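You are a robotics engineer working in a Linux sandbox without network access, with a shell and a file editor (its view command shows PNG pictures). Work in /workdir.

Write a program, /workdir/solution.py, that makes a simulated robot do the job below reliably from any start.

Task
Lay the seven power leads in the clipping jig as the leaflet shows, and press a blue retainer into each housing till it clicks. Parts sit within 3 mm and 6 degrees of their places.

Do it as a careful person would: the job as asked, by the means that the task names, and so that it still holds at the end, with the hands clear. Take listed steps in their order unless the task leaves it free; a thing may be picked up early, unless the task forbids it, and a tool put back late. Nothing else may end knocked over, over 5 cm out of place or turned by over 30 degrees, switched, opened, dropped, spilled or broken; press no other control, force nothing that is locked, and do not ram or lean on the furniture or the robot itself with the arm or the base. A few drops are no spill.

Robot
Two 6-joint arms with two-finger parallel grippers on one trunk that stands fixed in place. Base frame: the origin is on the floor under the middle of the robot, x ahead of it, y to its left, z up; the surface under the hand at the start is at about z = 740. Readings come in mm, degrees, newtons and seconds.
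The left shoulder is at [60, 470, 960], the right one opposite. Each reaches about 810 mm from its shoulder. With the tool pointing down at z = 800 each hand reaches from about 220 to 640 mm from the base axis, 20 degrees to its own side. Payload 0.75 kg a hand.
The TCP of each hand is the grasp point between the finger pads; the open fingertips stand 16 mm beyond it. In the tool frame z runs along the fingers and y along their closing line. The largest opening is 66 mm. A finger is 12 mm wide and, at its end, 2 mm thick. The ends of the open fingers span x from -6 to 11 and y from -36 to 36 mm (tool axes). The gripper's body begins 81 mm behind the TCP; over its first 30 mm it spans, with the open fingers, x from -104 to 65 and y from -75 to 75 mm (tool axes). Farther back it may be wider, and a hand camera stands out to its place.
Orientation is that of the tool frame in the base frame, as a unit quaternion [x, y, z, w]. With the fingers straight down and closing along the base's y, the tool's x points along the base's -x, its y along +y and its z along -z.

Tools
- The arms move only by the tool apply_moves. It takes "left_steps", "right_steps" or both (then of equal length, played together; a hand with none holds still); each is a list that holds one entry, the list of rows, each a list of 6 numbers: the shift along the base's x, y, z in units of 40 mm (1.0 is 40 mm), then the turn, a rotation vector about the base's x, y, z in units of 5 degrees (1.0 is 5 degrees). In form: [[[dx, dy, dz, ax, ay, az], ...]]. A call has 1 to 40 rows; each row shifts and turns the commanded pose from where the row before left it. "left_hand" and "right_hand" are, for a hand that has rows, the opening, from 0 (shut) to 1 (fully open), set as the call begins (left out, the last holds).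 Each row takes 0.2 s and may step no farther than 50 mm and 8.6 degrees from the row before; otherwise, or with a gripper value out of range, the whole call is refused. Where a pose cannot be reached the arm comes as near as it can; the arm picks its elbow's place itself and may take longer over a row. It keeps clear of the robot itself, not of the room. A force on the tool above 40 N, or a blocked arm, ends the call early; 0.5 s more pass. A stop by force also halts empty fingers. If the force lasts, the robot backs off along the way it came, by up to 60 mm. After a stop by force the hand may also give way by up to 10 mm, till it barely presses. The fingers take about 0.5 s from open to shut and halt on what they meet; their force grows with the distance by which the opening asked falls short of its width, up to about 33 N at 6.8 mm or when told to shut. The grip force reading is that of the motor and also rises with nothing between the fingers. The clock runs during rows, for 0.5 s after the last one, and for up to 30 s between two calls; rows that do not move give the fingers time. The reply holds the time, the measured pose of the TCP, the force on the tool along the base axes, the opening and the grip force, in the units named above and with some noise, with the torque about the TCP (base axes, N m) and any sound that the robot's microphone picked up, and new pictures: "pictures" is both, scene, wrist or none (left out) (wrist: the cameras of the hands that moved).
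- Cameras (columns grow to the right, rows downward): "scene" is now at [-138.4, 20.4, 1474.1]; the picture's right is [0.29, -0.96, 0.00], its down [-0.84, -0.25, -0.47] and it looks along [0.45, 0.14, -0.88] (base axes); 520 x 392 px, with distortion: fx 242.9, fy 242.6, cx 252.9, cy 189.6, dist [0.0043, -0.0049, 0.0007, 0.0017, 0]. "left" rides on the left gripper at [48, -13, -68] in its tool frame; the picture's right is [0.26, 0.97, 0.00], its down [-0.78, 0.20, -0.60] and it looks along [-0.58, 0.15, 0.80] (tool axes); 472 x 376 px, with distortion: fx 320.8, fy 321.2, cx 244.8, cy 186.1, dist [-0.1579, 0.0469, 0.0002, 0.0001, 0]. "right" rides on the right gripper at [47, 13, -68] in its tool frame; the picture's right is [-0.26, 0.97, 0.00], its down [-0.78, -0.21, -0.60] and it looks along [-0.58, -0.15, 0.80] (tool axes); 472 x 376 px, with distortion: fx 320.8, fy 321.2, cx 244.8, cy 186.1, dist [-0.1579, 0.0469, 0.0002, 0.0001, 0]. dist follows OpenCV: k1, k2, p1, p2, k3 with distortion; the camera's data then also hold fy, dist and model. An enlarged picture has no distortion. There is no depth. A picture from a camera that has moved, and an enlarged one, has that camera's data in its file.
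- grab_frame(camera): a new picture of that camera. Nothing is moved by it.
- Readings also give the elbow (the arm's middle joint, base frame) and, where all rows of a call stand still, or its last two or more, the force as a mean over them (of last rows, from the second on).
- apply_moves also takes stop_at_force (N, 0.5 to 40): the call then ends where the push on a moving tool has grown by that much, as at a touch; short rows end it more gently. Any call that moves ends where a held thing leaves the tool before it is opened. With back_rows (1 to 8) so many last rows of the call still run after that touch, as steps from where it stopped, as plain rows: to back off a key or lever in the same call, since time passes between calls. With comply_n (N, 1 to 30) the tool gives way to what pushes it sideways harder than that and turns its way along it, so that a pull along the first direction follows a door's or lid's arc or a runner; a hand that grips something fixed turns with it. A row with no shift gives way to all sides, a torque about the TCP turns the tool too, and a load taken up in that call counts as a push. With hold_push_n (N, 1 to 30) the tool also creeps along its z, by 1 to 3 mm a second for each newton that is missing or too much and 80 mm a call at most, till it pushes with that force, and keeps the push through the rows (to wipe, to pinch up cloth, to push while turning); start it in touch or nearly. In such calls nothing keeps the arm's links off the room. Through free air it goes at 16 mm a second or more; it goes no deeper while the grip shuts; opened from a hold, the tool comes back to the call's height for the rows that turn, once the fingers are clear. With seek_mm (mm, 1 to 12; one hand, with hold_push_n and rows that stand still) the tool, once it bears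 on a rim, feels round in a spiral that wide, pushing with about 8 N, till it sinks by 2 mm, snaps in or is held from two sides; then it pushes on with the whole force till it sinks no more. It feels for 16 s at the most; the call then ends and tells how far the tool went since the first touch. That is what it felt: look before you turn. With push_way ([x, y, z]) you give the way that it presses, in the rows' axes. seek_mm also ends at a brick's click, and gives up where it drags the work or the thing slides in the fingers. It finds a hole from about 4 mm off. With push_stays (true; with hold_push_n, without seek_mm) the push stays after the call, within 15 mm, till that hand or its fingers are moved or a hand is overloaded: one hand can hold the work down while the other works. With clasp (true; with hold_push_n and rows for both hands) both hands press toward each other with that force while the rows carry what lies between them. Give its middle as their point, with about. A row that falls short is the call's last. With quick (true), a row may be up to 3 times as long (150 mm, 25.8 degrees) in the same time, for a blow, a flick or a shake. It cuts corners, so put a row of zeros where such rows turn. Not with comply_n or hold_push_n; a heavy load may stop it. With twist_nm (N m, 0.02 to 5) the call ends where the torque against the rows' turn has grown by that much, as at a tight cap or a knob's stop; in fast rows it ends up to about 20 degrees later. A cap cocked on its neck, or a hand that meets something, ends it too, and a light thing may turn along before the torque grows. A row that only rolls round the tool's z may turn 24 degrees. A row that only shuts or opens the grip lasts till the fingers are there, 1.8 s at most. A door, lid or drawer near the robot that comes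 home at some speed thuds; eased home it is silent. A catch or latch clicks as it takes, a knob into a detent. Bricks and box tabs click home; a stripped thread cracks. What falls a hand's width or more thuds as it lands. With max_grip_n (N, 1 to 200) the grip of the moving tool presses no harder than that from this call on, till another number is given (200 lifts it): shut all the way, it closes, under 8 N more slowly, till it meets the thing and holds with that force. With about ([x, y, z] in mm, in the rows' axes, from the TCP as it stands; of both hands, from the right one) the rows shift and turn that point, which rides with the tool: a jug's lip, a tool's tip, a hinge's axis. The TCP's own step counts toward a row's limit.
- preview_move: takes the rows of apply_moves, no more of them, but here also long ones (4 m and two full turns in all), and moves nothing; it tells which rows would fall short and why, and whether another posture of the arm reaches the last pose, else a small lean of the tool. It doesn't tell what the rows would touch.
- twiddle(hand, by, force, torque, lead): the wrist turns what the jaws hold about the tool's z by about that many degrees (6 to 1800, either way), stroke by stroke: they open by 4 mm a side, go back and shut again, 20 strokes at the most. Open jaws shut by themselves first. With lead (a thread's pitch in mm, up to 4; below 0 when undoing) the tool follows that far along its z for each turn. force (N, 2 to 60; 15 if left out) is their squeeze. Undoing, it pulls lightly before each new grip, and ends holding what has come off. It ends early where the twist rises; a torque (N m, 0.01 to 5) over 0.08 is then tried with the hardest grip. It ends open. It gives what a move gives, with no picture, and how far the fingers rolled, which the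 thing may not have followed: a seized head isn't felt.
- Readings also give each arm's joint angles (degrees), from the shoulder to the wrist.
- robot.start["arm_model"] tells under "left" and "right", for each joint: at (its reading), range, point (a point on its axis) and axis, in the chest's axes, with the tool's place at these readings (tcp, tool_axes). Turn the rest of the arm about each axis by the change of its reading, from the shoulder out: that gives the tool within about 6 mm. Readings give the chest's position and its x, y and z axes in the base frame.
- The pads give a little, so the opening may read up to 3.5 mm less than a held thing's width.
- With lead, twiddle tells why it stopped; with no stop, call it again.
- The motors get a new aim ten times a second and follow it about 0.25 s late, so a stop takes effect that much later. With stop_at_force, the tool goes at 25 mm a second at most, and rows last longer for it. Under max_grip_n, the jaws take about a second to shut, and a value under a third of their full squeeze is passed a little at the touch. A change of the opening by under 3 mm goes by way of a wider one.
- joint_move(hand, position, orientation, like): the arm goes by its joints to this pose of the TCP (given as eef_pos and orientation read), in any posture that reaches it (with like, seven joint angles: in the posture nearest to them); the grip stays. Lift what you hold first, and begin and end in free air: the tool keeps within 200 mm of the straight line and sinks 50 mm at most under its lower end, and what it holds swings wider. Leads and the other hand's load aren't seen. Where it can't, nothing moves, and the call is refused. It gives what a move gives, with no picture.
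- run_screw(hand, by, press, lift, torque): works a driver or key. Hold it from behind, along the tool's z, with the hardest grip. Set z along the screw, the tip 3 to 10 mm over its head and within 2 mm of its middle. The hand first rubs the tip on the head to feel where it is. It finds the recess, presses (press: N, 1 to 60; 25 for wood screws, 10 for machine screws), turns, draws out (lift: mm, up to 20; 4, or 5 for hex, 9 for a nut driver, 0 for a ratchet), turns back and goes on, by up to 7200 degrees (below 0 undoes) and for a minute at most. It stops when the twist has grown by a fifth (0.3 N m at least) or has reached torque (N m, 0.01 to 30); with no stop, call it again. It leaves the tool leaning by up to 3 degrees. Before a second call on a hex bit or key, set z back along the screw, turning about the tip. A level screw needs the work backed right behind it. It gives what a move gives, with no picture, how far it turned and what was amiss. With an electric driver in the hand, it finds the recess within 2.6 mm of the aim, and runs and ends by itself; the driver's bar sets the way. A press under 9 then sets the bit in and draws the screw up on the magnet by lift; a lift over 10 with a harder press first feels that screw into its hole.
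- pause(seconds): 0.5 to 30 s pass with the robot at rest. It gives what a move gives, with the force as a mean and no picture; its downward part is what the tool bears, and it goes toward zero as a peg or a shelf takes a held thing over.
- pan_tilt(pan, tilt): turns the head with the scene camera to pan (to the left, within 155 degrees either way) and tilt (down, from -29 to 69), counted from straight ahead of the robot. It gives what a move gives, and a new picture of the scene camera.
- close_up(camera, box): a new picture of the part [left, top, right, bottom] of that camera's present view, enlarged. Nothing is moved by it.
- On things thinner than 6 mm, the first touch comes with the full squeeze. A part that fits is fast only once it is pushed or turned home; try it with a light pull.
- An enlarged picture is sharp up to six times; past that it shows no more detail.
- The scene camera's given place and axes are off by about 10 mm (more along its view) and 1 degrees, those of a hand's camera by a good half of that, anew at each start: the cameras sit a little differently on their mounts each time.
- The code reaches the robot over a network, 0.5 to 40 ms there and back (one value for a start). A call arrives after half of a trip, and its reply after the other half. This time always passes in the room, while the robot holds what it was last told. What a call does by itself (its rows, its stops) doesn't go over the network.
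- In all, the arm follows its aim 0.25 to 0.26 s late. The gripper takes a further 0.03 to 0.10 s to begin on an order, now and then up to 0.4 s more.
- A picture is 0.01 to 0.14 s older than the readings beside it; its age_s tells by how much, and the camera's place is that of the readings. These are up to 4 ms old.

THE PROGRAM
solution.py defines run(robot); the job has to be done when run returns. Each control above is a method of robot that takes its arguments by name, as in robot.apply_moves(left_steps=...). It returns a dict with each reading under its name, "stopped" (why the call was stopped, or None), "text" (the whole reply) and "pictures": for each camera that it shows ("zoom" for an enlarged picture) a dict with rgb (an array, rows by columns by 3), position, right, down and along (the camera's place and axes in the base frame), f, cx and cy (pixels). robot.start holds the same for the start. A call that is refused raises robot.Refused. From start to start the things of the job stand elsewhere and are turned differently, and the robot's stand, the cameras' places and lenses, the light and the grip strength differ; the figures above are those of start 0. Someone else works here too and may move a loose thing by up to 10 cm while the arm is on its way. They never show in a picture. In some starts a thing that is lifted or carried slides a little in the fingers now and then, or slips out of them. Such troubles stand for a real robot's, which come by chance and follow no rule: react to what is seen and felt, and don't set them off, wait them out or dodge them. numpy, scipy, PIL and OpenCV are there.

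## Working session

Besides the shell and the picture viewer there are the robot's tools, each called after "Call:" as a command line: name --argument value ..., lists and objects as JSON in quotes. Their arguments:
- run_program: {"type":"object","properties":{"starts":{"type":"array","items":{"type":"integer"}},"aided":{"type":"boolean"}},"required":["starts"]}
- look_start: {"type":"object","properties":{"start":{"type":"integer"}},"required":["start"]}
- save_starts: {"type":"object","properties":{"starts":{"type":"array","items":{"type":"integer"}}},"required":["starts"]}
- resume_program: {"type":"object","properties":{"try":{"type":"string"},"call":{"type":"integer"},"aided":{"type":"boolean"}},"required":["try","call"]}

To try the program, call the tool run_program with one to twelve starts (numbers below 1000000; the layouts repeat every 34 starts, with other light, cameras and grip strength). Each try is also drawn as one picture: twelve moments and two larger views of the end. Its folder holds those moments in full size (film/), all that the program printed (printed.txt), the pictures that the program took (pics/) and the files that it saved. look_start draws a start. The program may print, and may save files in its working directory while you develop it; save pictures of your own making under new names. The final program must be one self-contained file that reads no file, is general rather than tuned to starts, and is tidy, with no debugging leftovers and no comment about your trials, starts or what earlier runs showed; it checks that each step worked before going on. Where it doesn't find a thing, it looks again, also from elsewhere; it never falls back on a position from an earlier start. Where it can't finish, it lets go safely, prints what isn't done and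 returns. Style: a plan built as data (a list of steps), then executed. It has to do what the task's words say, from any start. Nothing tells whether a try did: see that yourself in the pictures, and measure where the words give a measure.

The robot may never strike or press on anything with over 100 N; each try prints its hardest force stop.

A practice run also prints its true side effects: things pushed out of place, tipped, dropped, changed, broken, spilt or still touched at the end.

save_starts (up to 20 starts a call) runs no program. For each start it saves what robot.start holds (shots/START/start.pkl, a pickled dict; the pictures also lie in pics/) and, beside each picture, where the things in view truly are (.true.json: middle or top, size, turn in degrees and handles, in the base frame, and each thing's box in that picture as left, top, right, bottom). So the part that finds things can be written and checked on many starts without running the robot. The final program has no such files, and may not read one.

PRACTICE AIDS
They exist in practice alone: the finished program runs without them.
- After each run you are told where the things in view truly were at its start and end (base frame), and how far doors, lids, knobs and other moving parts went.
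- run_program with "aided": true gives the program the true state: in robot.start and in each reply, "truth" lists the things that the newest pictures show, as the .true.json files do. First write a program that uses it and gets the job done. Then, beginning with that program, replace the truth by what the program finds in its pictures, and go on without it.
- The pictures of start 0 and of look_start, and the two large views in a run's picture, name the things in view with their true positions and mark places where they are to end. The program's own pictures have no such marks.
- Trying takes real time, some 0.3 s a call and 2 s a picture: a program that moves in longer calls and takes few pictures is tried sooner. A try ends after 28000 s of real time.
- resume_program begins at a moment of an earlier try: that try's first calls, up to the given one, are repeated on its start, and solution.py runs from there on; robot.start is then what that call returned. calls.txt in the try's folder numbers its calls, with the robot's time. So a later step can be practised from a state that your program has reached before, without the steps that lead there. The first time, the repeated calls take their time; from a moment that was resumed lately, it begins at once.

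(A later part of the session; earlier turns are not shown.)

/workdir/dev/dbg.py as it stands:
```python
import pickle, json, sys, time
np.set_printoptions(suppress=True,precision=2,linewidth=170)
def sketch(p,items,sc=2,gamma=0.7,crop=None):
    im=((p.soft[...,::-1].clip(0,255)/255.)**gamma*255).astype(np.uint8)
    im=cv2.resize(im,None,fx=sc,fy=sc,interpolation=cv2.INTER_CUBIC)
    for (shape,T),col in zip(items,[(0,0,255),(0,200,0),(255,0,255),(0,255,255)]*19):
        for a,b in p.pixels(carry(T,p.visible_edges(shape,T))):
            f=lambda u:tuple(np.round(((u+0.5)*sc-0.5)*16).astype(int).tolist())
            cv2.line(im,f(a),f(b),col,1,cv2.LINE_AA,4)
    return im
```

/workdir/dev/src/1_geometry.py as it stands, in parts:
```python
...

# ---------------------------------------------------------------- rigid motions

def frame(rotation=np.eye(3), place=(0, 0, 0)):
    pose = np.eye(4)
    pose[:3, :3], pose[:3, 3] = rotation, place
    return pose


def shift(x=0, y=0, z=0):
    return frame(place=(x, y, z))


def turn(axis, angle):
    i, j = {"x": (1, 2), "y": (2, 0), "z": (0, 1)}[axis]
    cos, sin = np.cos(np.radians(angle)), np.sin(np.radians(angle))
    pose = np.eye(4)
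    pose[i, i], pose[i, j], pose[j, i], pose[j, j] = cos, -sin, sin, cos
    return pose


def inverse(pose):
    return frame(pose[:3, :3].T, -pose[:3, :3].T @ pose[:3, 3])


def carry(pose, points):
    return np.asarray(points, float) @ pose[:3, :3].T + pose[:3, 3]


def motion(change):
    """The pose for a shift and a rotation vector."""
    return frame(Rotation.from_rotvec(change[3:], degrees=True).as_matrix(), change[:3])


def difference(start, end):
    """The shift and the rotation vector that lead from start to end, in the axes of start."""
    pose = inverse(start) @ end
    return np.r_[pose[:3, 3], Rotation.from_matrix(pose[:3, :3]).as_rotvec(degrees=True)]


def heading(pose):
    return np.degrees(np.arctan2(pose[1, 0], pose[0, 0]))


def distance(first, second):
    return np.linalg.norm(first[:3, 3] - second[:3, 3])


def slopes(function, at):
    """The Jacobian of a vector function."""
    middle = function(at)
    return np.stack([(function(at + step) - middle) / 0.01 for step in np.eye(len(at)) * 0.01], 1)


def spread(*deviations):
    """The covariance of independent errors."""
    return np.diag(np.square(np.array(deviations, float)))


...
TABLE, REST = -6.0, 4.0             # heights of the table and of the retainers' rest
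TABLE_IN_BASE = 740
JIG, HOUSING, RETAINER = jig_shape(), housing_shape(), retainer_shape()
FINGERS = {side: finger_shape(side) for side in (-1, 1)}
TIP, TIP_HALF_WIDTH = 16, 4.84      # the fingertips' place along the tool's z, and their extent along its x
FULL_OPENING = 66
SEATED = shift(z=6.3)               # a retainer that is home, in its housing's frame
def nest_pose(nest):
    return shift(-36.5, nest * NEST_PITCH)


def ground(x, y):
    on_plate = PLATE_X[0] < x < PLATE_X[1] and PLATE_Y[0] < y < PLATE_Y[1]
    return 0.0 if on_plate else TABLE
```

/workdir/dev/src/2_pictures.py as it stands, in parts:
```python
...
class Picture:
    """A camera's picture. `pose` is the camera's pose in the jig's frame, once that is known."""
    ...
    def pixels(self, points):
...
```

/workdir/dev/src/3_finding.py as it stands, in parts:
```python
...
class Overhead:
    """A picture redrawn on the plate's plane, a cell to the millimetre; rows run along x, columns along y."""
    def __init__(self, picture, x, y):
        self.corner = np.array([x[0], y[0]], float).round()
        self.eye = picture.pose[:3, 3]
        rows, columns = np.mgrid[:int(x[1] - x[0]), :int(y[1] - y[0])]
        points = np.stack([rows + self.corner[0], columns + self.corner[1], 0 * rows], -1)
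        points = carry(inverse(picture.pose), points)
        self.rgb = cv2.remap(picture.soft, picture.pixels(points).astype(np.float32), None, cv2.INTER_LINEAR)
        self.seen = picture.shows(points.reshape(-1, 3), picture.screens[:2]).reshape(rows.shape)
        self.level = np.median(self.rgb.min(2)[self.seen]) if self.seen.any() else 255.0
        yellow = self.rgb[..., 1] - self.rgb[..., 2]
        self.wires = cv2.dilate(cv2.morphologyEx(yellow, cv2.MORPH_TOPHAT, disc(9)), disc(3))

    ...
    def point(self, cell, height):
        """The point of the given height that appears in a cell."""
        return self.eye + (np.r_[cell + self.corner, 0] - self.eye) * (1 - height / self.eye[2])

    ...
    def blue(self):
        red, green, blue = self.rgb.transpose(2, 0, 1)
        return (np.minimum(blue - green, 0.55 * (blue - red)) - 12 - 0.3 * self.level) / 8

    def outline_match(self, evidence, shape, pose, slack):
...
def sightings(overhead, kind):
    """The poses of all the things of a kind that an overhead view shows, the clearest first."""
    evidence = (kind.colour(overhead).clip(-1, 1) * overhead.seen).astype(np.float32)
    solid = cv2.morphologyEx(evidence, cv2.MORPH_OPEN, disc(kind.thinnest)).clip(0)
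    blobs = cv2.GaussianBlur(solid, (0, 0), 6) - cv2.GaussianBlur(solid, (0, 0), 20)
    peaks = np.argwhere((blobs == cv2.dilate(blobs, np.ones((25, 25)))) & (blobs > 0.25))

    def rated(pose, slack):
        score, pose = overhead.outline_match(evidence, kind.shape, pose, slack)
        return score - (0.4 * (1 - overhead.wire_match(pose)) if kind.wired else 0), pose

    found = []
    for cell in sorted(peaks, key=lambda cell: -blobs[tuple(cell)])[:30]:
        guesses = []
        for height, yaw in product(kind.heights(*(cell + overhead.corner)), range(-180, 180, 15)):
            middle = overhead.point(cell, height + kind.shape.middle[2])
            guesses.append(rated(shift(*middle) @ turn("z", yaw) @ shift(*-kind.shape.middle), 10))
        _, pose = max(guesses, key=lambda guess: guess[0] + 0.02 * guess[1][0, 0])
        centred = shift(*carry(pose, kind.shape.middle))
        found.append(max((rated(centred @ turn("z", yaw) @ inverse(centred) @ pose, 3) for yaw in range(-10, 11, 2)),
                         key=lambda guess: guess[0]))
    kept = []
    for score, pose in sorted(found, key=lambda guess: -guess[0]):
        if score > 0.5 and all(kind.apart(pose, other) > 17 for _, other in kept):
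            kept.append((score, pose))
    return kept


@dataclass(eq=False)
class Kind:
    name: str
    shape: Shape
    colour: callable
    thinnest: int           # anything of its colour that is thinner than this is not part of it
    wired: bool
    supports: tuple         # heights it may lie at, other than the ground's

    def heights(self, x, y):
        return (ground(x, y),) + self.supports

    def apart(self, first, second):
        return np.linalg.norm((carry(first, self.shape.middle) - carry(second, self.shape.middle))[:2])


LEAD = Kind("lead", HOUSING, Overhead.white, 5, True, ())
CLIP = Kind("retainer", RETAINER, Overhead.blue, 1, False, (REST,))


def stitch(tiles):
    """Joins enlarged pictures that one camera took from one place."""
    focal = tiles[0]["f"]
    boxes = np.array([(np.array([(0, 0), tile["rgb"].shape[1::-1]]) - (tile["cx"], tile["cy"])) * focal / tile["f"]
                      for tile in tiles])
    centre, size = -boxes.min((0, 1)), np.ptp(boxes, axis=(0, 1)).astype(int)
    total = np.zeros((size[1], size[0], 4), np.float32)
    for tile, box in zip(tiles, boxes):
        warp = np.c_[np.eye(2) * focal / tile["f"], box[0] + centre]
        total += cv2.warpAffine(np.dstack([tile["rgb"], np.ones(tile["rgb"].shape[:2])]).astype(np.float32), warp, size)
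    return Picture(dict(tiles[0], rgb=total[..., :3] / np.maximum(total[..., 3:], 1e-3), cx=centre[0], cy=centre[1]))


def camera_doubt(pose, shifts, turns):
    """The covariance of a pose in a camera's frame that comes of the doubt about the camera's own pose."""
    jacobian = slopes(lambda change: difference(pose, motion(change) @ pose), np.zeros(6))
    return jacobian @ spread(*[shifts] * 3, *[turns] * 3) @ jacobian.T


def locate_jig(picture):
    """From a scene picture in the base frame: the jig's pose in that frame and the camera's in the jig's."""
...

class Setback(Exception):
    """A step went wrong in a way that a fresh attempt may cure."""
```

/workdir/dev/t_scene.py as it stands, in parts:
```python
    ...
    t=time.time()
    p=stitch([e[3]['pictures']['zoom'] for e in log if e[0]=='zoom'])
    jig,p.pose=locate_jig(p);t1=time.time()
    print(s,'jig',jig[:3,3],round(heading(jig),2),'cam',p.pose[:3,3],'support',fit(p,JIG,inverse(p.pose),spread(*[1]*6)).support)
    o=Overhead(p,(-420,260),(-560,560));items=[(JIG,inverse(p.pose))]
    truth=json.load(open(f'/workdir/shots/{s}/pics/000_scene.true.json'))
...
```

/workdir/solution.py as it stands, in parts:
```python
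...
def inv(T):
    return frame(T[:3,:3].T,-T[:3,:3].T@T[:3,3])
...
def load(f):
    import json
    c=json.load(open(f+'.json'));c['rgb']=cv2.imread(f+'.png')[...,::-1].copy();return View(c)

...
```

View /tmp/s8.png

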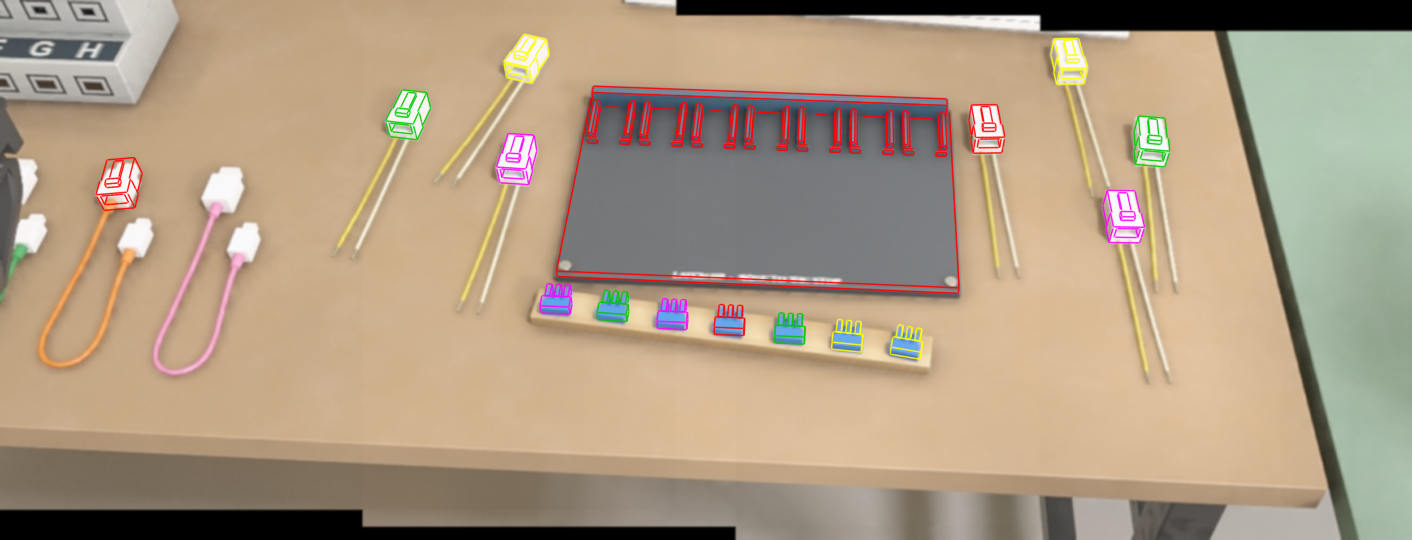

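```bash
cd /workdir/dev/src; python3 - <<'E'
s=open('3_finding.py').read()
s=s.replace('''        yellow = self.rgb[..., 1] - self.rgb[..., 2]
''','''        red, green, blue = self.rgb.transpose(2, 0, 1)
        yellow = green - blue - np.abs(red - green)
''')
s=s.replace('''        guesses = []
        for height, yaw in product(kind.heights(*(cell + overhead.corner)), range(-180, 180, 15)):
            middle = overhead.point(cell, height + kind.shape.middle[2])
            guesses.append(rated(shift(*middle) @ turn("z", yaw) @ shift(*-kind.shape.middle), 10))
''','''        middle = overhead.point(cell, kind.heights(*(cell + overhead.corner))[-1] + kind.shape.middle[2])
        guesses = [rated(shift(*middle) @ turn("z", yaw) @ shift(*-kind.shape.middle), 10)
                   for yaw in range(-180, 180, 15)]
''')
a=s.index('@dataclass(eq=False)\nclass Kind');b=s.index('def stitch')
s=s[:a]+'''@dataclass(eq=False)
class Kind:
    name: str
    shape: Shape
    colour: callable
    thinnest: int           # anything of its colour that is thinner than this is not part of it
    wired: bool
    width: float            # between the faces that are gripped
    grip_x: tuple           # the stretch of those faces that the fingertips may cover
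    grip_z: float           # how low the fingertips go
    pitches: tuple          # the tool's forward leans that suit it, the best first

    def heights(self, x, y):
        """The heights at which it may lie there, the likeliest last."""
        return (ground(x, y),) if self.wired or ground(x, y) == 0 else (TABLE, REST)

    def apart(self, first, second):
        return np.linalg.norm((carry(first, self.shape.middle) - carry(second, self.shape.middle))[:2])


LEAD = Kind("lead", HOUSING, Overhead.white, 5, True, 22, (2.5, 11.5), 9.0, (20, 25, 15, 30, 35, 40, 45, 50, 55))
CLIP = Kind("retainer", RETAINER, Overhead.blue, 1, False, 20, (-10.5, -1.8), 1.3, (30, 25, 35, 40, 45, 50, 55))


'''+s[b:]
a=s.index('class Setback')
s=s[:a].rstrip()+'\n\n'
open('3_finding.py','w').write(s)
s=open('1_geometry.py').read()
s=s.replace('''

# ---------------------------------------------------------------- rigid motions
''','''

class Setback(Exception):
    """A step went wrong in a way that a fresh attempt may cure."""


# ---------------------------------------------------------------- rigid motions
''')
open('1_geometry.py','w').write(s)
E
cat > 4_arm.py <<'E'

# ---------------------------------------------------------------- the arms

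SIDES = {"left": 1, "right": -1}
UPPER_ARM, FOREARM, WRIST_TO_TCP = np.array([60.0, 0, 300]), 300.0, 199.75
JOINT_AXES = (2, 1, 1, 0, 1, 0)
FULL_STRETCH = 604.0                # from shoulder to wrist
FLANGE = frame(np.array([[0, 0, 1], [0, 1, 0], [-1, 0, 0]]), (WRIST_TO_TCP, 0, 0))
DOWN = turn("y", 180)


def shoulder(side):
    return np.array([60, 470 * SIDES[side], 960])


def reading_signs(side):
    return np.array([-1, 1, 1, -1, 1, -1]) if side == "left" else np.ones(6)


def links(side, angles):
    """The poses of the six links and of the tool in the base frame."""
    steps = (shift(*shoulder(side)) @ turn("z", angles[0]), turn("y", angles[1]),
             shift(*UPPER_ARM) @ turn("y", angles[2] - 90), shift(FOREARM) @ turn("x", angles[3]),
             turn("y", angles[4]), turn("x", angles[5]), FLANGE)
    poses = [steps[0]]
    for step in steps[1:]:
        poses.append(poses[-1] @ step)
    return poses


def joint_angles(side, pose, near):
    """The joint angles, with the wrist in the posture nearest to `near`, that come closest to a tool pose."""
    wrist = pose @ inverse(FLANGE)
    x, y, z = wrist[:3, 3] - shoulder(side)
    upper, knee = np.linalg.norm(UPPER_ARM), np.arctan2(UPPER_ARM[0], UPPER_ARM[2])
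    span = np.clip(np.linalg.norm((x, y, z)), 100, FULL_STRETCH)
    lift = np.arctan2(np.hypot(x, y), z) - np.arccos((upper ** 2 + span ** 2 - FOREARM ** 2) / (2 * upper * span))
    bend = np.pi - np.arccos((upper ** 2 + FOREARM ** 2 - span ** 2) / (2 * upper * FOREARM))
    arm = np.degrees([np.arctan2(y, x), lift - knee, bend + knee])
    rest = inverse(turn("z", arm[0]) @ turn("y", arm[1] + arm[2] - 90)) @ wrist
    hand = np.degrees([np.arctan2(rest[1, 0], -rest[2, 0]), np.arccos(rest[0, 0].clip(-1, 1)),
                       np.arctan2(rest[0, 1], rest[0, 2])])
    changes = [(option - near[3:] + 180) % 360 - 180 for option in (hand, hand * (1, -1, 1) + (180, 0, 180))]
    return np.r_[arm, near[3:] + min(changes, key=np.linalg.norm)]


def stated_pose(side, reply):
    return frame(Rotation.from_quat(reply[side + "_orientation"]).as_matrix(), reply[side + "_eef_pos"])


def read_angles(side, reply):
    """The joint angles, refined by the tool's pose and the elbow's place, which are read more finely."""
    told, tool = np.delete(reply[side + "_joint angles"], 2) * reading_signs(side), stated_pose(side, reply)

    def misfit(angles):
        poses = links(side, angles)
        return np.r_[difference(tool, poses[-1]) / (0.08, 0.08, 0.08, 0.05, 0.05, 0.05), (angles - told) / 0.04,
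                     (poses[2][:3, 3] - reply[side + "_elbow"]) / 0.08]

    return told - np.linalg.lstsq(slopes(misfit, told), misfit(told), rcond=None)[0]


def between(start, end, share):
    """Interpolates two tool poses, with the fingertips on a straight line."""
    start, end = start @ shift(z=TIP), end @ shift(z=TIP)
    return start @ motion(difference(start, end) * share) @ shift(z=-TIP)


class Hand:
    """One arm. It learns, from what its camera sees, how its true pose departs from its readings."""

    # the jig's pose, the joints' zeros, the give of four joints under the hand's weight, the tool's seat
    FIRST_DOUBT = spread(14, 14, 2, 0.1, 0.1, 0.8, 1, 1, 1, 2.5, 2.5, 2.5, 0.4, 0.4, 1, 1, 3, 3, 3, 0.7, 0.7, 0.7)
    DRIFT = spread(0, 0, 0, 0, 0, 0, 0.03, 0.03, 0.04, 0.1, 0.1, 0.1, 0, 0, 0, 0, 0.15, 0.15, 0.15, 0, 0, 0)

    def __init__(self, robot, side):
        self.robot, self.side = robot, side
        self.errors, self.doubt = np.zeros(22), self.FIRST_DOUBT.copy()
        self.base = np.eye(4)       # the base frame in the jig's frame, as the scene camera saw it
        self.lags = np.array([[-0.2, 0.2], [0.3, 1.8], [0, 0.8], [-0.15, 0.15], [-0.1, 0.2], [-0.1, 0.1]])
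        self.note(robot.start)
        self.aim, self.last_seen = self.angles, self.angles
        self.parked = self.registered = False
        self.eye = inverse(stated_pose(side, robot.start)) @ Picture(robot.start["pictures"][side]).pose
        self.load = None            # the kind of the thing that is held
        self.grip = None            # its pose in the tool's frame

    def note(self, reply):
        self.reply, self.angles = reply, read_angles(self.side, reply)
        self.opening = reply[self.side + "_gripper_width"]

    # ---- true poses

    def offsets(self, angles, errors):
        poses = links(self.side, angles)
        weight = carry(poses[5], (100, 0, 0))
        levers = [np.cross(weight - poses[j][:3, 3], (0, 0, -1)) @ poses[j][:3, JOINT_AXES[j]] for j in range(1, 5)]
        return errors[6:12] + np.r_[0, errors[12:16] * (levers - np.array([450, 330, 0, 40])) / (200, 200, 60, 60), 0]

    def pose_at(self, angles, errors):
        tool = links(self.side, angles + self.offsets(angles, errors))[-1]
        return motion(errors[:6]) @ self.base @ tool @ motion(errors[16:])

    @property
    def pose(self):
        return self.pose_at(self.angles, self.errors)

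    def nominal(self, pose):
        return inverse(motion(self.errors[:6]) @ self.base) @ pose @ inverse(motion(self.errors[16:]))

    def angles_for(self, pose, near):
        offsets = self.offsets(near, self.errors)
        bent = joint_angles(self.side, self.nominal(pose), near + offsets)
        return bent - self.offsets(bent - offsets, self.errors)

    def stretch(self, pose):
        return np.linalg.norm(carry(self.nominal(pose), (0, 0, -WRIST_TO_TCP)) - shoulder(self.side))

    # ---- moving

    def trace(self, start, poses, pace):
        """Joint angles, one set for each row, along straight lines through the poses."""
        path, here = [start], self.pose_at(start, self.errors)
        for there in poses:
            change = difference(here @ shift(z=TIP), there @ shift(z=TIP))
            rows = np.ceil(max(np.linalg.norm(change[:3]) / pace, np.linalg.norm(change[3:]) / 4, 1))
            for share in np.arange(1, rows + 1) / rows:
                angles = self.angles_for(between(here, there, share), path[-1])
                count = int(np.abs(angles - path[-1]).max() // 8) + 1
                path += list(np.linspace(path[-1], angles, count + 1)[1:])
            here = there
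        return path[1:]

    def move(self, *poses, pace=20, **options):
        """Goes through the poses, aiming past each joint's friction, and eases into the last."""
        path = self.trace(self.angles, poses, pace)
        before = path[-2] if len(path) > 1 else self.angles
        if distance(links(self.side, before)[-1], links(self.side, path[-1])[-1]) > 4:
            path[-1:] = [before + share * (path[-1] - before) for share in (0.55, 0.85, 0.96, 1)]
        at, lags, ways, aims = self.angles, self.angles - self.aim, np.full(6, -1), []
        for angles in path:
            goes = np.abs(angles - at) > 0.03
            ways, at = np.where(goes, angles < at, ways), np.where(goes, angles, at)
            lags = np.where(ways < 0, lags, self.lags[range(6), ways])
            aims.append(at - lags)
        self.send(aims, **options)
        return path[-1], ways

    def send(self, aims, **options):
        for first in range(0, len(aims), 40):
            poses = [links(self.side, angles)[-1] for angles in [self.aim] + aims[first:first + 40]]
            rows = [np.r_[(b - a)[:3, 3] / 40, Rotation.from_matrix(b[:3, :3] @ a[:3, :3].T).as_rotvec(degrees=True) / 5]
                    for a, b in zip(poses, poses[1:])]
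            self.note(self.robot.apply_moves(**{self.side + "_steps": [np.array(rows).tolist()]}, **options))
            self.aim, self.parked = aims[first:first + 40][-1], False
            if self.reply["stopped"]:
                self.aim = self.angles
                raise Setback(f"the {self.side} hand was stopped: {self.reply['stopped']}")

    def glide(self, *poses, pace=20):
        """A move through free air, from which the joints' lags are learnt."""
        wanted, ways = self.move(*poses, pace=pace)
        misses = np.where(ways < 0, 0, self.angles - wanted).clip(-0.6, 0.6)
        self.lags += misses[:, None] * np.where(ways[:, None] == (0, 1), 0.6, 0.3)

    def settle(self, pose, tolerance, tries=6):
        """Corrects till the fingertips are within the tolerance, given along the jig's axes; tells if they are."""
        for attempt in range(tries + 1):
            if (np.abs(carry(self.pose, (0, 0, TIP)) - carry(pose, (0, 0, TIP))) < tolerance).all():
                return True
            if attempt < tries:
                self.glide(pose, pace=4)
        return False

    def swing(self, angles):
        """Goes by the joints; both ends have to be well above the table."""
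        pose = links(self.side, angles)[-1]
        self.note(self.robot.joint_move(hand=self.side, position=pose[:3, 3].tolist(),
                                        orientation=Rotation.from_matrix(pose[:3, :3]).as_quat().tolist(),
                                        like=np.insert(angles * reading_signs(self.side), 2, 0).tolist()))
        self.aim, self.parked = joint_angles(self.side, pose, self.angles), False
        if self.reply["stopped"]:
            raise Setback(f"the {self.side} hand was stopped: {self.reply['stopped']}")

    def rise(self):
        height = carry(self.pose, (0, 0, TIP))[2]
        if height < CRUISE - 10:
            self.glide(shift(z=CRUISE - height) @ self.pose, pace=25)

    def park(self):
        if not self.parked:
            self.rise()
            self.swing(joint_angles(self.side, shift(330, 480 * SIDES[self.side], 930) @ DOWN, STRAIGHT_WRIST))
            self.parked = True

    def fingers(self, opening, rows=2):
        parked = self.parked
        self.send([self.aim] * rows, **{self.side + "_hand": min(opening / FULL_OPENING, 1)})
        self.parked = parked

    # ---- seeing

    def look(self, others=()):
        """A picture from the hand's camera; `others` are the (shape, pose) of things known to be in view."""
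        picture = Picture(self.robot.grab_frame(camera=self.side)["pictures"][self.side])
        picture.pose = self.pose @ self.eye
        own = [(FINGERS[side], shift(y=side * self.opening / 2)) for side in (-1, 1)]
        own += [(self.load.shape, self.grip)] if self.load else []
        picture.screens = ([(shape, inverse(self.eye) @ pose) for shape, pose in own]
                           + [(shape, inverse(picture.pose) @ pose) for shape, pose in others])
        self.doubt = self.doubt + self.DRIFT * (0.2 + np.abs(self.angles - self.last_seen).sum() / 30)
        self.last_seen = self.angles
        return picture

    def observe(self, picture, shape, pose, own_doubt, least, blurs=()):
        """Fits a shape expected at a pose; if the picture bears it out, learns from it and tells its pose."""
        def seen(errors):
            return inverse(self.pose_at(self.angles, errors) @ self.eye) @ pose

        prior = seen(self.errors)
        jacobian = slopes(lambda errors: difference(prior, seen(errors)), self.errors)
        doubt = jacobian @ self.doubt @ jacobian.T + own_doubt
        found = fit(picture, shape, prior, doubt, blurs)
        if found.support < least or found.edges < 15:
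            return None
        gain = self.doubt @ jacobian.T @ np.linalg.inv(doubt)
        change = gain @ found.change
        self.errors = self.errors + change
        self.doubt = self.doubt - gain @ (doubt - found.doubt) @ gain.T + spread(*0.08 * change)
        picture.pose = self.pose @ self.eye
        return picture.pose @ found.pose

    def find_fingers(self):
        """Measures where the camera sits by the outline of the open fingers; tells how well that went."""
        picture, outline = self.look(), Outline(self.opening)
        picture.screens = []
        prior = inverse(self.eye)
        found = fit(picture, outline, prior, camera_doubt(prior, 6, 0.35), blurs=(15, 9, 5, 2))
        if found.support > 0.8:
            self.eye = inverse(found.pose)
        return found.support > 0.8


class Outline:
    """The outline of both fingers, which nothing hides."""

    def __init__(self, opening):
        self.edges = np.vstack([FINGERS[side].edges + (0, side * opening / 2, 0) for side in (-1, 1)])

    @staticmethod
    def hides(points, _eye):
        return np.zeros(len(points), bool)


CRUISE = 80                         # the fingertips' height for swings
STRAIGHT_WRIST = np.array([0, 0, 0, 0, 60, 0])

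E
cat > 5_job.py <<'E'

# ---------------------------------------------------------------- the job

CARRY_HEIGHT = 30                   # of a carried thing's underside
ON_A_SURFACE = spread(3, 3, 0.25, 0.4, 0.4, 5)
FIXED = spread(0.05, 0.05, 0.05, 0.02, 0.02, 0.02)


def grasp_pose(kind, pitch):
    """The tool's pose in the frame of the thing that it grips."""
    half_x, half_z = TIP_HALF_WIDTH * np.cos(np.radians(pitch)), TIP_HALF_WIDTH * np.sin(np.radians(pitch))
    x = np.mean(kind.grip_x) if kind.wired else kind.grip_x[1] - half_x
    return shift(x, 0, kind.grip_z + half_z) @ turn("y", -pitch) @ DOWN @ shift(z=-TIP)


def at_height(pose, height):
    return shift(z=height - pose[2, 3]) @ pose


def along_sight(picture, pose, deviation):
    """The covariance of a pose that is in doubt along the camera's line of sight."""
    sight = np.r_[carry(inverse(pose), picture.pose[:3, 3]), 0, 0, 0]
    return np.outer(sight, sight) * deviation ** 2 / (sight @ sight)


class Job:
    def __init__(self, robot):
        self.robot = robot
        self.hands = [Hand(robot, side) for side in SIDES]
        self.scene_pose = None
        self.loose = {LEAD: [], CLIP: []}
        self.laid = {}              # nest: the pose of its housing
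        self.clipped = set()

    def furniture(self):
        return [(HOUSING, pose) for pose in self.laid.values()] + [(RETAINER, self.laid[n] @ SEATED) for n in self.clipped]

    # ---- finding things

    def survey(self):
        for hand in self.hands:
            hand.park()
        wide = Picture(self.robot.pan_tilt(pan=3, tilt=50)["pictures"]["scene"])
        middle = np.rint(wide.pixels(carry(inverse(wide.pose), (450, 70, TABLE_IN_BASE)))).astype(int).tolist()
        corners = product(range(middle[0] - 165, middle[0] + 150, 108), (middle[1] - 81, middle[1]))
        picture = stitch([self.robot.close_up(camera="scene", box=[u, v, u + 112, v + 84])["pictures"]["zoom"]
                          for u, v in corners])
        if self.scene_pose is None:
            jig, self.scene_pose = locate_jig(picture)
            for hand in self.hands:
                hand.base = inverse(jig)
        picture.pose = self.scene_pose
        self.overhead = Overhead(picture, (-380, 270), (-450, 450))
        for kind in self.loose:
            self.loose[kind] = [pose for _, pose in sightings(self.overhead, kind)
                                if all(kind.apart(pose, other) > 20 for shape, other in self.furniture() if shape is kind.shape)]

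    def calibrate(self, side):
        hand = self.hands[list(SIDES).index(side)]
        self.make_way(hand)
        hand.park()
        if not hand.find_fingers():
            raise Setback(f"the {side} hand's camera does not show its fingers")
        sign = SIDES[side]
        for height, y, yaw, pitch, blurs in ((190, 40, 0, 10, (15, 9, 5, 2)), (100, 110, -15, 20, (9, 5, 2)),
                                             (90, 30, 20, 35, (5, 2)), (80, 80, 0, 30, (5, 2))):
            pose = self.view_of(hand, (-30, sign * y, 0), height, yaw * sign, pitch)
            hand.swing(hand.angles_for(pose, STRAIGHT_WRIST))
            hand.fingers(FULL_OPENING, rows=1)
            if hand.observe(hand.look(), JIG, np.eye(4), FIXED, 0.5, blurs) is None:
                raise Setback(f"the {side} hand's camera does not show the jig")

    def view_of(self, hand, point, height, yaw, pitch):
        """A pose within reach, near the given yaw and pitch, from which the camera looks at a point."""
        toward = np.array(point) - carry(hand.base, shoulder(hand.side))
        bearing = np.degrees(np.arctan2(toward[1], toward[0]))
        for share in np.linspace(0, 1, 21):
            lean = pitch + share * (50 - pitch)
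            pose = turn("z", yaw + share * (bearing - yaw)) @ turn("y", -lean) @ DOWN
            sight = pose[:3, :3] @ (-0.4, 0, 0.92)
            eye = point + sight * (height - carry(pose, (0, 0, TIP))[2] + carry(pose, hand.eye[:3, 3])[2]) / sight[2]
            pose = shift(*eye - carry(pose, hand.eye[:3, 3])) @ pose
            if hand.stretch(pose) < 585:
                break
        return pose

    def make_way(self, hand):
        for other in self.hands:
            if other is not hand:
                other.park()

    def spot(self, hand, kind, expected):
        """Finds the thing nearest to where it is expected in a picture from the hand's camera."""
        picture = hand.look(self.furniture())
        x, y, _ = carry(expected, kind.shape.middle)
        found = [pose for _, pose in sightings(Overhead(picture, (x - 90, x + 90), (y - 90, y + 90)), kind)]
        for pose in sorted(found, key=lambda pose: kind.apart(pose, expected))[:1]:
            heights = np.array(kind.heights(*carry(pose, kind.shape.middle)[:2]))
            if len(heights) > 1:
                doubt = ON_A_SURFACE + along_sight(picture, pose, 10)
                pose = picture.pose @ fit(picture, kind.shape, inverse(picture.pose) @ pose, doubt).pose
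                lift = heights[np.abs(heights - pose[2, 3]).argmin()] - pose[2, 3]
                sight = pose[:3, 3] - picture.pose[:3, 3]
                pose = shift(*pose[:3, 3] + sight * lift / sight[2]) @ turn("z", heading(pose))
            pose = hand.observe(picture, kind.shape, pose, ON_A_SURFACE, 0.5)
            if pose is not None:
                return shift(*pose[:3, 3]) @ turn("z", heading(pose))
        raise Setback(f"the {kind.name} is not where it was seen")

    # ---- choosing how to do it

    @staticmethod
    def strain(hand, pose):
        """How awkward a tool pose is for a hand; infinite out of reach."""
        stretch = hand.stretch(pose)
        if stretch > FULL_STRETCH - 1:
            return np.inf
        angles = hand.angles_for(pose, STRAIGHT_WRIST)
        return max(0, stretch - 578) ** 2 / 40 + max(0, 22 - abs(angles[4])) ** 2 / 30

    def best_way(self, kind, start, goal):
        """The cost, hand and pitch of the easiest way to take a thing from start to goal."""
        return min(((rank + self.strain(hand, start @ grasp_pose(kind, pitch)) + self.strain(hand, goal @ grasp_pose(kind, pitch)),
                     hand, pitch) for hand in self.hands for rank, pitch in enumerate(kind.pitches)), key=lambda way: way[0])

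    # ---- handling things

    def pick(self, hand, kind, pose, pitch, goal):
        grasp = grasp_pose(kind, pitch)
        self.make_way(hand)
        hand.rise()
        view = pose @ grasp @ shift(z=-45)
        above = shift(z=CRUISE - carry(view, (0, 0, TIP))[2]) @ view
        end = hand.angles_for(at_height(goal, CARRY_HEIGHT) @ grasp, STRAIGHT_WRIST)
        hand.swing(hand.trace(end, [view, above], 30)[-1])
        hand.move(view, **{hand.side + "_hand": 0.8})
        pose = self.spot(hand, kind, pose)
        hand.move(pose @ grasp @ shift(z=-25), **{hand.side + "_hand": (kind.width + 9) / FULL_OPENING})
        hand.glide(shift(z=1) @ pose @ grasp, pace=8)
        hand.settle(pose @ grasp, (1.0, 1.5, 0.9))
        seen = hand.observe(hand.look(self.furniture()), kind.shape, pose, spread(1, 1, 0.25, 0.4, 0.4, 1.5), 0.45)
        if seen is None:
            raise Setback(f"the {kind.name} is not between the fingers")
        pose = shift(*seen[:3, 3]) @ turn("z", heading(seen))
        hand.settle(pose @ grasp, (1.0, 1.5, 0.9))
        hand.fingers(0, rows=4)
        if not kind.width - 5 < hand.opening < kind.width + 2:
            raise Setback(f"the fingers did not close on the {kind.name}")
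        hand.load, hand.grip = kind, inverse(hand.pose) @ pose
        hand.glide(shift(z=CARRY_HEIGHT - pose[2, 3]) @ hand.pose, pace=10)
        self.check_grip(hand, hand.look(), spread(2, 1.5, 2, 3, 6, 4))

    def check_grip(self, hand, picture, doubt):
        if hand.opening < hand.load.width - 6:
            raise Setback(f"the {hand.load.name} slipped out")
        found = fit(picture, hand.load.shape, inverse(hand.eye) @ hand.grip, doubt, blurs=(5, 2))
        if found.support < 0.45:
            raise Setback(f"the {hand.load.name} is not seen in the fingers")
        hand.grip = hand.eye @ found.pose

    def release(self, hand):
        hand.fingers(hand.load.width + 7, rows=3)
        hand.load = None

    def lay(self, nest):
        goal = nest_pose(nest)
        ways = [(self.best_way(LEAD, pose, goal), k) for k, pose in enumerate(self.loose[LEAD])]
        (cost, hand, pitch), k = min(ways, key=lambda way: way[0][0] + distance(self.loose[LEAD][way[1]], goal) / 50)
        self.pick(hand, LEAD, self.loose[LEAD].pop(k), pitch, goal)
        hand.glide(goal @ shift(-8, 0, CARRY_HEIGHT) @ inverse(hand.grip))
        picture = hand.look(self.furniture())
        hand.observe(picture, JIG, np.eye(4), FIXED, 0.5, (5, 2))
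        self.check_grip(hand, picture, spread(1, 0.5, 1, 1, 3, 1))
        hand.glide(goal @ shift(-4, 0, 12) @ inverse(hand.grip), pace=8)
        hand.settle(goal @ shift(-0.5, 0, 9) @ inverse(hand.grip), (0.6, 0.8, 1.5))
        hand.move(goal @ shift(-0.3, 0, 0) @ inverse(hand.grip), pace=3)
        hand.look(self.furniture())
        self.release(hand)
        hand.glide(hand.pose @ shift(z=-40), pace=10)
        hand.fingers(45)
        picture = hand.look(self.furniture() + [(HOUSING, goal)])
        hand.observe(picture, JIG, np.eye(4), FIXED, 0.5)
        pose = hand.observe(picture, HOUSING, goal, spread(2, 1, 2, 4, 4, 2), 0.45, (5, 2))
        self.laid[nest] = goal

    def clip(self, nest):
        goal = self.laid[nest] @ SEATED
        ways = [(self.best_way(CLIP, pose, goal), k) for k, pose in enumerate(self.loose[CLIP])]
        (cost, hand, pitch), k = min(ways, key=lambda way: way[0][0] + distance(self.loose[CLIP][way[1]], goal) / 50)
        self.pick(hand, CLIP, self.loose[CLIP].pop(k), pitch, goal)
        hand.glide(goal @ shift(-32, 0, 20) @ inverse(hand.grip))
        picture = hand.look(self.furniture())
        hand.observe(picture, JIG, np.eye(4), FIXED, 0.5, (5, 2))
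        self.check_grip(hand, picture, spread(1, 0.5, 1, 1, 3, 1))
        hand.glide(goal @ shift(-20, 0, 1) @ inverse(hand.grip), pace=8)
        picture = hand.look(self.furniture())
        hand.observe(picture, JIG, np.eye(4), FIXED, 0.5)
        hand.observe(picture, HOUSING, self.laid[nest], spread(0.4, 0.3, 0.1, 0.2, 0.2, 0.6), 0.45)
        hand.settle(goal @ shift(-14, 0, 0.2) @ inverse(hand.grip), (1, 0.5, 0.5), tries=10)
        for x in (-11, -8, -4, 0, 3, 6, 9):
            hand.move(goal @ shift(x, 0, 0.2) @ inverse(hand.grip), pace=2)
            hand.look(self.furniture())
        self.release(hand)
        hand.glide(hand.pose @ shift(z=-40), pace=10)
        hand.look(self.furniture())
        self.clipped.add(nest)


PLAN = [("survey",), ("calibrate", "right"), ("calibrate", "left"), ("lay", 1), ("lay", 2), ("clip", 1), ("clip", 2)]


def run(robot):
    job = Job(robot)
    for action, *arguments in PLAN:
        getattr(job, action)(*arguments)
E
cat > ../hooks.py <<'E'

# ======== development hooks
import os, traceback, functools
LOG=[];ROBOT=[None];NFIT=[0]
def say(*a): print('%6.1f'%(ROBOT[0].clock),*a)
NAMES={id(JIG):'jig',id(HOUSING):'hou',id(RETAINER):'ret'}
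class Spy:
    def __init__(s,r): s._r=r;s.start=r.start;s.Refused=r.Refused;s.clock=0;s.n=0
    def __getattr__(s,name):
        def call(**kw):
            r=getattr(s._r,name)(**kw);s.n+=1;s.clock=r.get('clock',s.clock)
            LOG.append((name,kw,r if KEEP else {k:v for k,v in r.items() if k!='pictures'}))
            for k in r:
                if k not in s.start and k not in('stopped','pictures','truth') and 'allow' not in k and 'mean' not in k: say('  !!',k,r[k])
            if r.get('stopped'): say('  !! stopped',r['stopped'])
            return r
        return call
KEEP=True
_fit=fit
def fit(picture,shape,prior,doubt,*a,**k):
    f=_fit(picture,shape,prior,doubt,*a,**k);NFIT[0]+=1
    say('   fit#%d'%NFIT[0],'call',ROBOT[0].n,NAMES.get(id(shape),'fingers'),'sup %.2f/%d'%(f.support,f.edges),'d',f.change,'chi %.1f'%np.sqrt(f.change@np.linalg.solve(doubt,f.change)))
    if not OFFLINE or os.environ.get('DRAW'): cv2.imwrite('fit%03d.jpg'%NFIT[0],sketch(picture,[(shape,f.pose)],2 if picture.size[0]<600 else 1))
    return f
_move=Hand.move
def move(s,*poses,**k):
    out=_move(s,*poses,**k)
    tip=carry(s.pose,(0,0,TIP))
    say('  mv',s.side[0],'tip',tip.round(1),'err',tip-carry(poses[-1],(0,0,TIP)),'F',np.round(s.reply[s.side+'_force']),'w',s.opening,*(['held',difference(np.eye(4),s.pose@s.grip).round(1)] if s.load else []))
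    return out
Hand.move=move
def traced(cls,name):
    f=getattr(cls,name)
    def g(s,*a,**k):
        say(name,*[x.side if isinstance(x,Hand) else x.name if isinstance(x,Kind) else difference(np.eye(4),x).round()[[0,1,2,5]] if isinstance(x,np.ndarray) and x.shape==(4,4) else x for x in a if not isinstance(x,Picture)],'call',ROBOT[0].n)
        return f(s,*a,**k)
    setattr(cls,name,g)
for n in ('survey','calibrate','lay','clip','pick','release','relay','recover','inspect','press'):
    if hasattr(Job,n): traced(Job,n)
_obs=Hand.observe
def observe(s,picture,shape,*a,**k):
    p=_obs(s,picture,shape,*a,**k)
    if shape is not JIG and p is not None: say('   seen',difference(np.eye(4),p))
    return p
Hand.observe=observe
_sight=sightings
def sightings(o,kind,*a,**k):
    r=_sight(o,kind,*a,**k);say('   sight',kind.name,*['%.2f(%.0f,%.0f,%.0f)'%(s,*T[:2,3],heading(T)) for s,T in r]);return r
_run=run;_init=Job.__init__;JOB=[None]
def init(s,r): JOB[0]=s;_init(s,r)
Job.__init__=init
OFFLINE=False
def run(robot):
    ROBOT[0]=Spy(robot)
    try: _run(ROBOT[0])
    except Exception: traceback.print_exc(file=sys.stdout)
    for h in JOB[0].hands: say(h.side,'errors',h.errors,'\nlags',h.lags.ravel())
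    if not OFFLINE: pickle.dump((robot.start,LOG),open('log.pkl','wb'))
E
cat > ../build.sh <<'E'
#!/bin/bash
cd /workdir/dev
if [ "$1" = final ]; then cat src/*.py > ../solution.py; else cat src/*.py dbg.py hooks.py $1 > ../solution.py; fi
python3 -c "
import ast;ast.parse(open('/workdir/solution.py').read())"
E
chmod +x ../build.sh; ../build.sh; cd /workdir; python3 -c "
import solution as s,numpy as np
for q in ([-40,30,70,50,40,-60],[10,0,140,-20,-30,10]):
    q=np.array(q,float);print(s.joint_angles('left',s.links('left',q)[-1],q+5))
"; sed -i 's/(-560,560)/(-450,450)/' dev/t_scene.py; python3 dev/t_scene.py 5 14 7 8 10 17 | awk '/lead|retainer/{printf "%s%s ", substr($1,1,1),$2; next}/jig/{print ""}'
```

```text
[-40.  30.  70.  50.  40. -60.]
[ 10.  -0. 140. -20. -30.  10.]

l0.97 l0.97 l0.96 l0.95 l0.91 l0.78 l0.72 r0.72 r0.72 r0.72 r0.71 r0.71 r0.70 r0.68 
l0.95 l0.93 l0.92 l0.92 l0.83 l0.72 l0.67 
l0.96 l0.94 l0.93 l0.92 l0.82 l0.77 l0.76 r0.78 r0.78 r0.77 r0.77 r0.75 r0.75 r0.75 
l0.95 l0.94 l0.92 l0.86 l0.84 l0.80 l0.79 r0.72 r0.72 r0.71 r0.71 r0.70 r0.70 r0.69 
l0.97 l0.96 l0.96 l0.83 l0.77 l0.76 l0.68 r0.77 r0.76 r0.76 r0.76 r0.74 r0.74 r0.73 
l0.97 l0.97 l0.93 l0.89 l0.87 l0.82 l0.72 
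```

Call:
run_program --starts '[5]'

```text
start 5: the program ran to its end; ended at 60 s after 62 calls; force stops 1, the hardest at 40 N; side effects: none; picture: runs/013_start5/film.png
truly, at the start (base frame, mm): power lead middle [445.0, 333.0, 750.0], turned -90.0 degrees; power lead middle [393.0, 411.0, 750.0], turned -57.0 degrees; power lead middle [511.0, 403.0, 750.0], turned -80.0 degrees; power lead middle [473.0, -34.0, 750.0], turned -99.0 degrees; power lead middle [575.0, -44.0, 750.0], turned -66.0 degrees; power lead middle [659.0, -88.0, 750.0], turned -64.0 degrees; power lead middle [452.0, -160.0, 750.0], turned -91.0 degrees; power lead retainer middle [311.0, 197.0, 754.0], turned -85.0 degrees; power lead retainer middle [312.0, 158.0, 754.0], turned -89.0 degrees; power lead retainer middle [313.0, 117.0, 754.0], turned -85.0 degrees; power lead retainer middle [314.0, 78.0, 754.0], turned -88.0 degrees; power lead retainer middle [315.0, 37.0, 754.0], turned -85.0 degrees; power lead retainer middle [317.0, -3.0, 754.0], turned -86.0 degrees; power lead retainer middle [318.0, -41.0, 754.0], turned -94.0 degrees; pink lead small plug middle [401.0, 514.0, 746.0], turned -90.0 degrees; pink lead large plug middle [450.0, 544.0, 747.0], turned -90.0 degrees
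truly, at the end (base frame, mm): power lead middle [527.0, 185.0, 758.0], turned -90.0 degrees; power lead middle [393.0, 411.0, 750.0], turned -57.0 degrees; power lead middle [511.0, 403.0, 750.0], turned -80.0 degrees; power lead middle [473.0, -34.0, 750.0], turned -99.0 degrees; power lead middle [575.0, -44.0, 750.0], turned -66.0 degrees; power lead middle [659.0, -88.0, 750.0], turned -64.0 degrees; power lead middle [452.0, -160.0, 750.0], turned -91.0 degrees; power lead retainer middle [311.0, 197.0, 754.0], turned -85.0 degrees; power lead retainer middle [312.0, 158.0, 754.0], turned -89.0 degrees; power lead retainer middle [313.0, 117.0, 754.0], turned -85.0 degrees; power lead retainer middle [314.0, 78.0, 754.0], turned -88.0 degrees; power lead retainer middle [315.0, 37.0, 754.0], turned -85.0 degrees; power lead retainer middle [317.0, -3.0, 754.0], turned -86.0 degrees; power lead retainer middle [318.0, -41.0, 754.0], turned -94.0 degrees; leaflet middle [733.0, 210.0, 873.0], turned -94.0 degrees; retainer rest middle [314.0, 78.0, 745.0], turned -88.0 degrees
 chi 0.5
  54.9   mv l tip [-36.5  40.2  22.1] err [-2.3   0.42 -0.8 ] F [-6.  5.  2.] w 20.9 held [-42.9  40.4  11.2  -0.1   0.4   0. ]
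  56.0   mv l tip [-30.4  40.8  19.1] err [ 0.27  1.03 -0.85] F [-8.  5.  2.] w 20.9 held [-36.7  41.1   8.1   0.2  -0.    0. ]
  56.8   mv l tip [-30.6  39.9  20. ] err [0.09 0.09 0.04] F [ 4. -2. -4.] w 20.9 held [-36.9  40.1   9.1   0.2   0.2   0. ]
  58.1   mv l tip [-30.7  40.1  11.4] err [-0.24  0.33  0.5 ] F [-1.  1.  5.] w 20.9 held [-37.   40.3   0.5  -0.1  -0.2   0.2]
  58.1   !! taken 
  58.1 release left call 60
  60.4   !! stops so far 1, the hardest at 40 N
  60.4   !! stopped in row 4 (left hand) the force on the tool passed its limit at 40 N (the readings are from after the stop); the commanded pose is now the measured one
  60.4   !! stopped stopped in row 4 (left hand): the force on the tool passed its limit at 40 N (the readings are from after the stop); the commanded pose is now the measured one
Traceback (most recent call last):
  File "solution.py", line 1008, in run
    try: _run(ROBOT[0])
         ~~~~^^^^^^^^^^
  File "solution.py", line 943, in run
    getattr(job, action)(*arguments)
    ~~~~~~~~~~~~~~~~~~~~^^^^^^^^^^^^
  File "solution.py", line 989, in g
    return f(s,*a,**k)
  File "solution.py", line 907, in lay
    hand.glide(hand.pose @ shift(z=-40), pace=10)
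    ~~~~~~~~~~^^^^^^^^^^^^^^^^^^^^^^^^^^^^^^^^^^^
  File "solution.py", line 633, in glide
    wanted, ways = self.move(*poses, pace=pace)
                   ~~~~~~~~~^^^^^^^^^^^^^^^^^^^
  File "solution.py", line 980, in move
    out=_move(s,*poses,**k)
  File "solution.py", line 617, in move
    self.send(aims, **options)
    ~~~~~~~~~^^^^^^^^^^^^^^^^^
  File "solution.py", line 629, in send
    raise Setback(f"the {self.side} hand was stopped: {self.reply['stopped']}")
<run_path>.Setback: the left hand was stopped: stopped in row 4 (left hand): the force on the tool passed its limit at 40 N (the readings are from after the stop); the commanded pose is now the measured one
  60.4 left errors [ 0.17 -3.84  0.11  0.04 -0.02 -0.15 -0.41  0.1   0.32  0.1  -0.99  5.02  0.1   0.09  0.31  0.17  3.32 -0.27 -0.89  0.06 -0.68  0.38] 
lags [-0.14  0.24  0.42  1.77 -0.04  0.71 -0.25 -0.1  -0.16  0.09  0.02  0.43]
  60.4 right errors [ 3.02 -5.75 -0.18 -0.01 -0.04 -0.54 -1.25 -0.06  0.16  1.93  3.2  -2.76 -0.09 -0.01 -0.03 -0.39  1.37  0.33  2.21  0.14 -0.47 -0.21] 
lags [-0.2   0.2   0.48  2.16 -0.12  0.57  0.07  0.26 -0.01  0.24 -0.18 -0.07]
```

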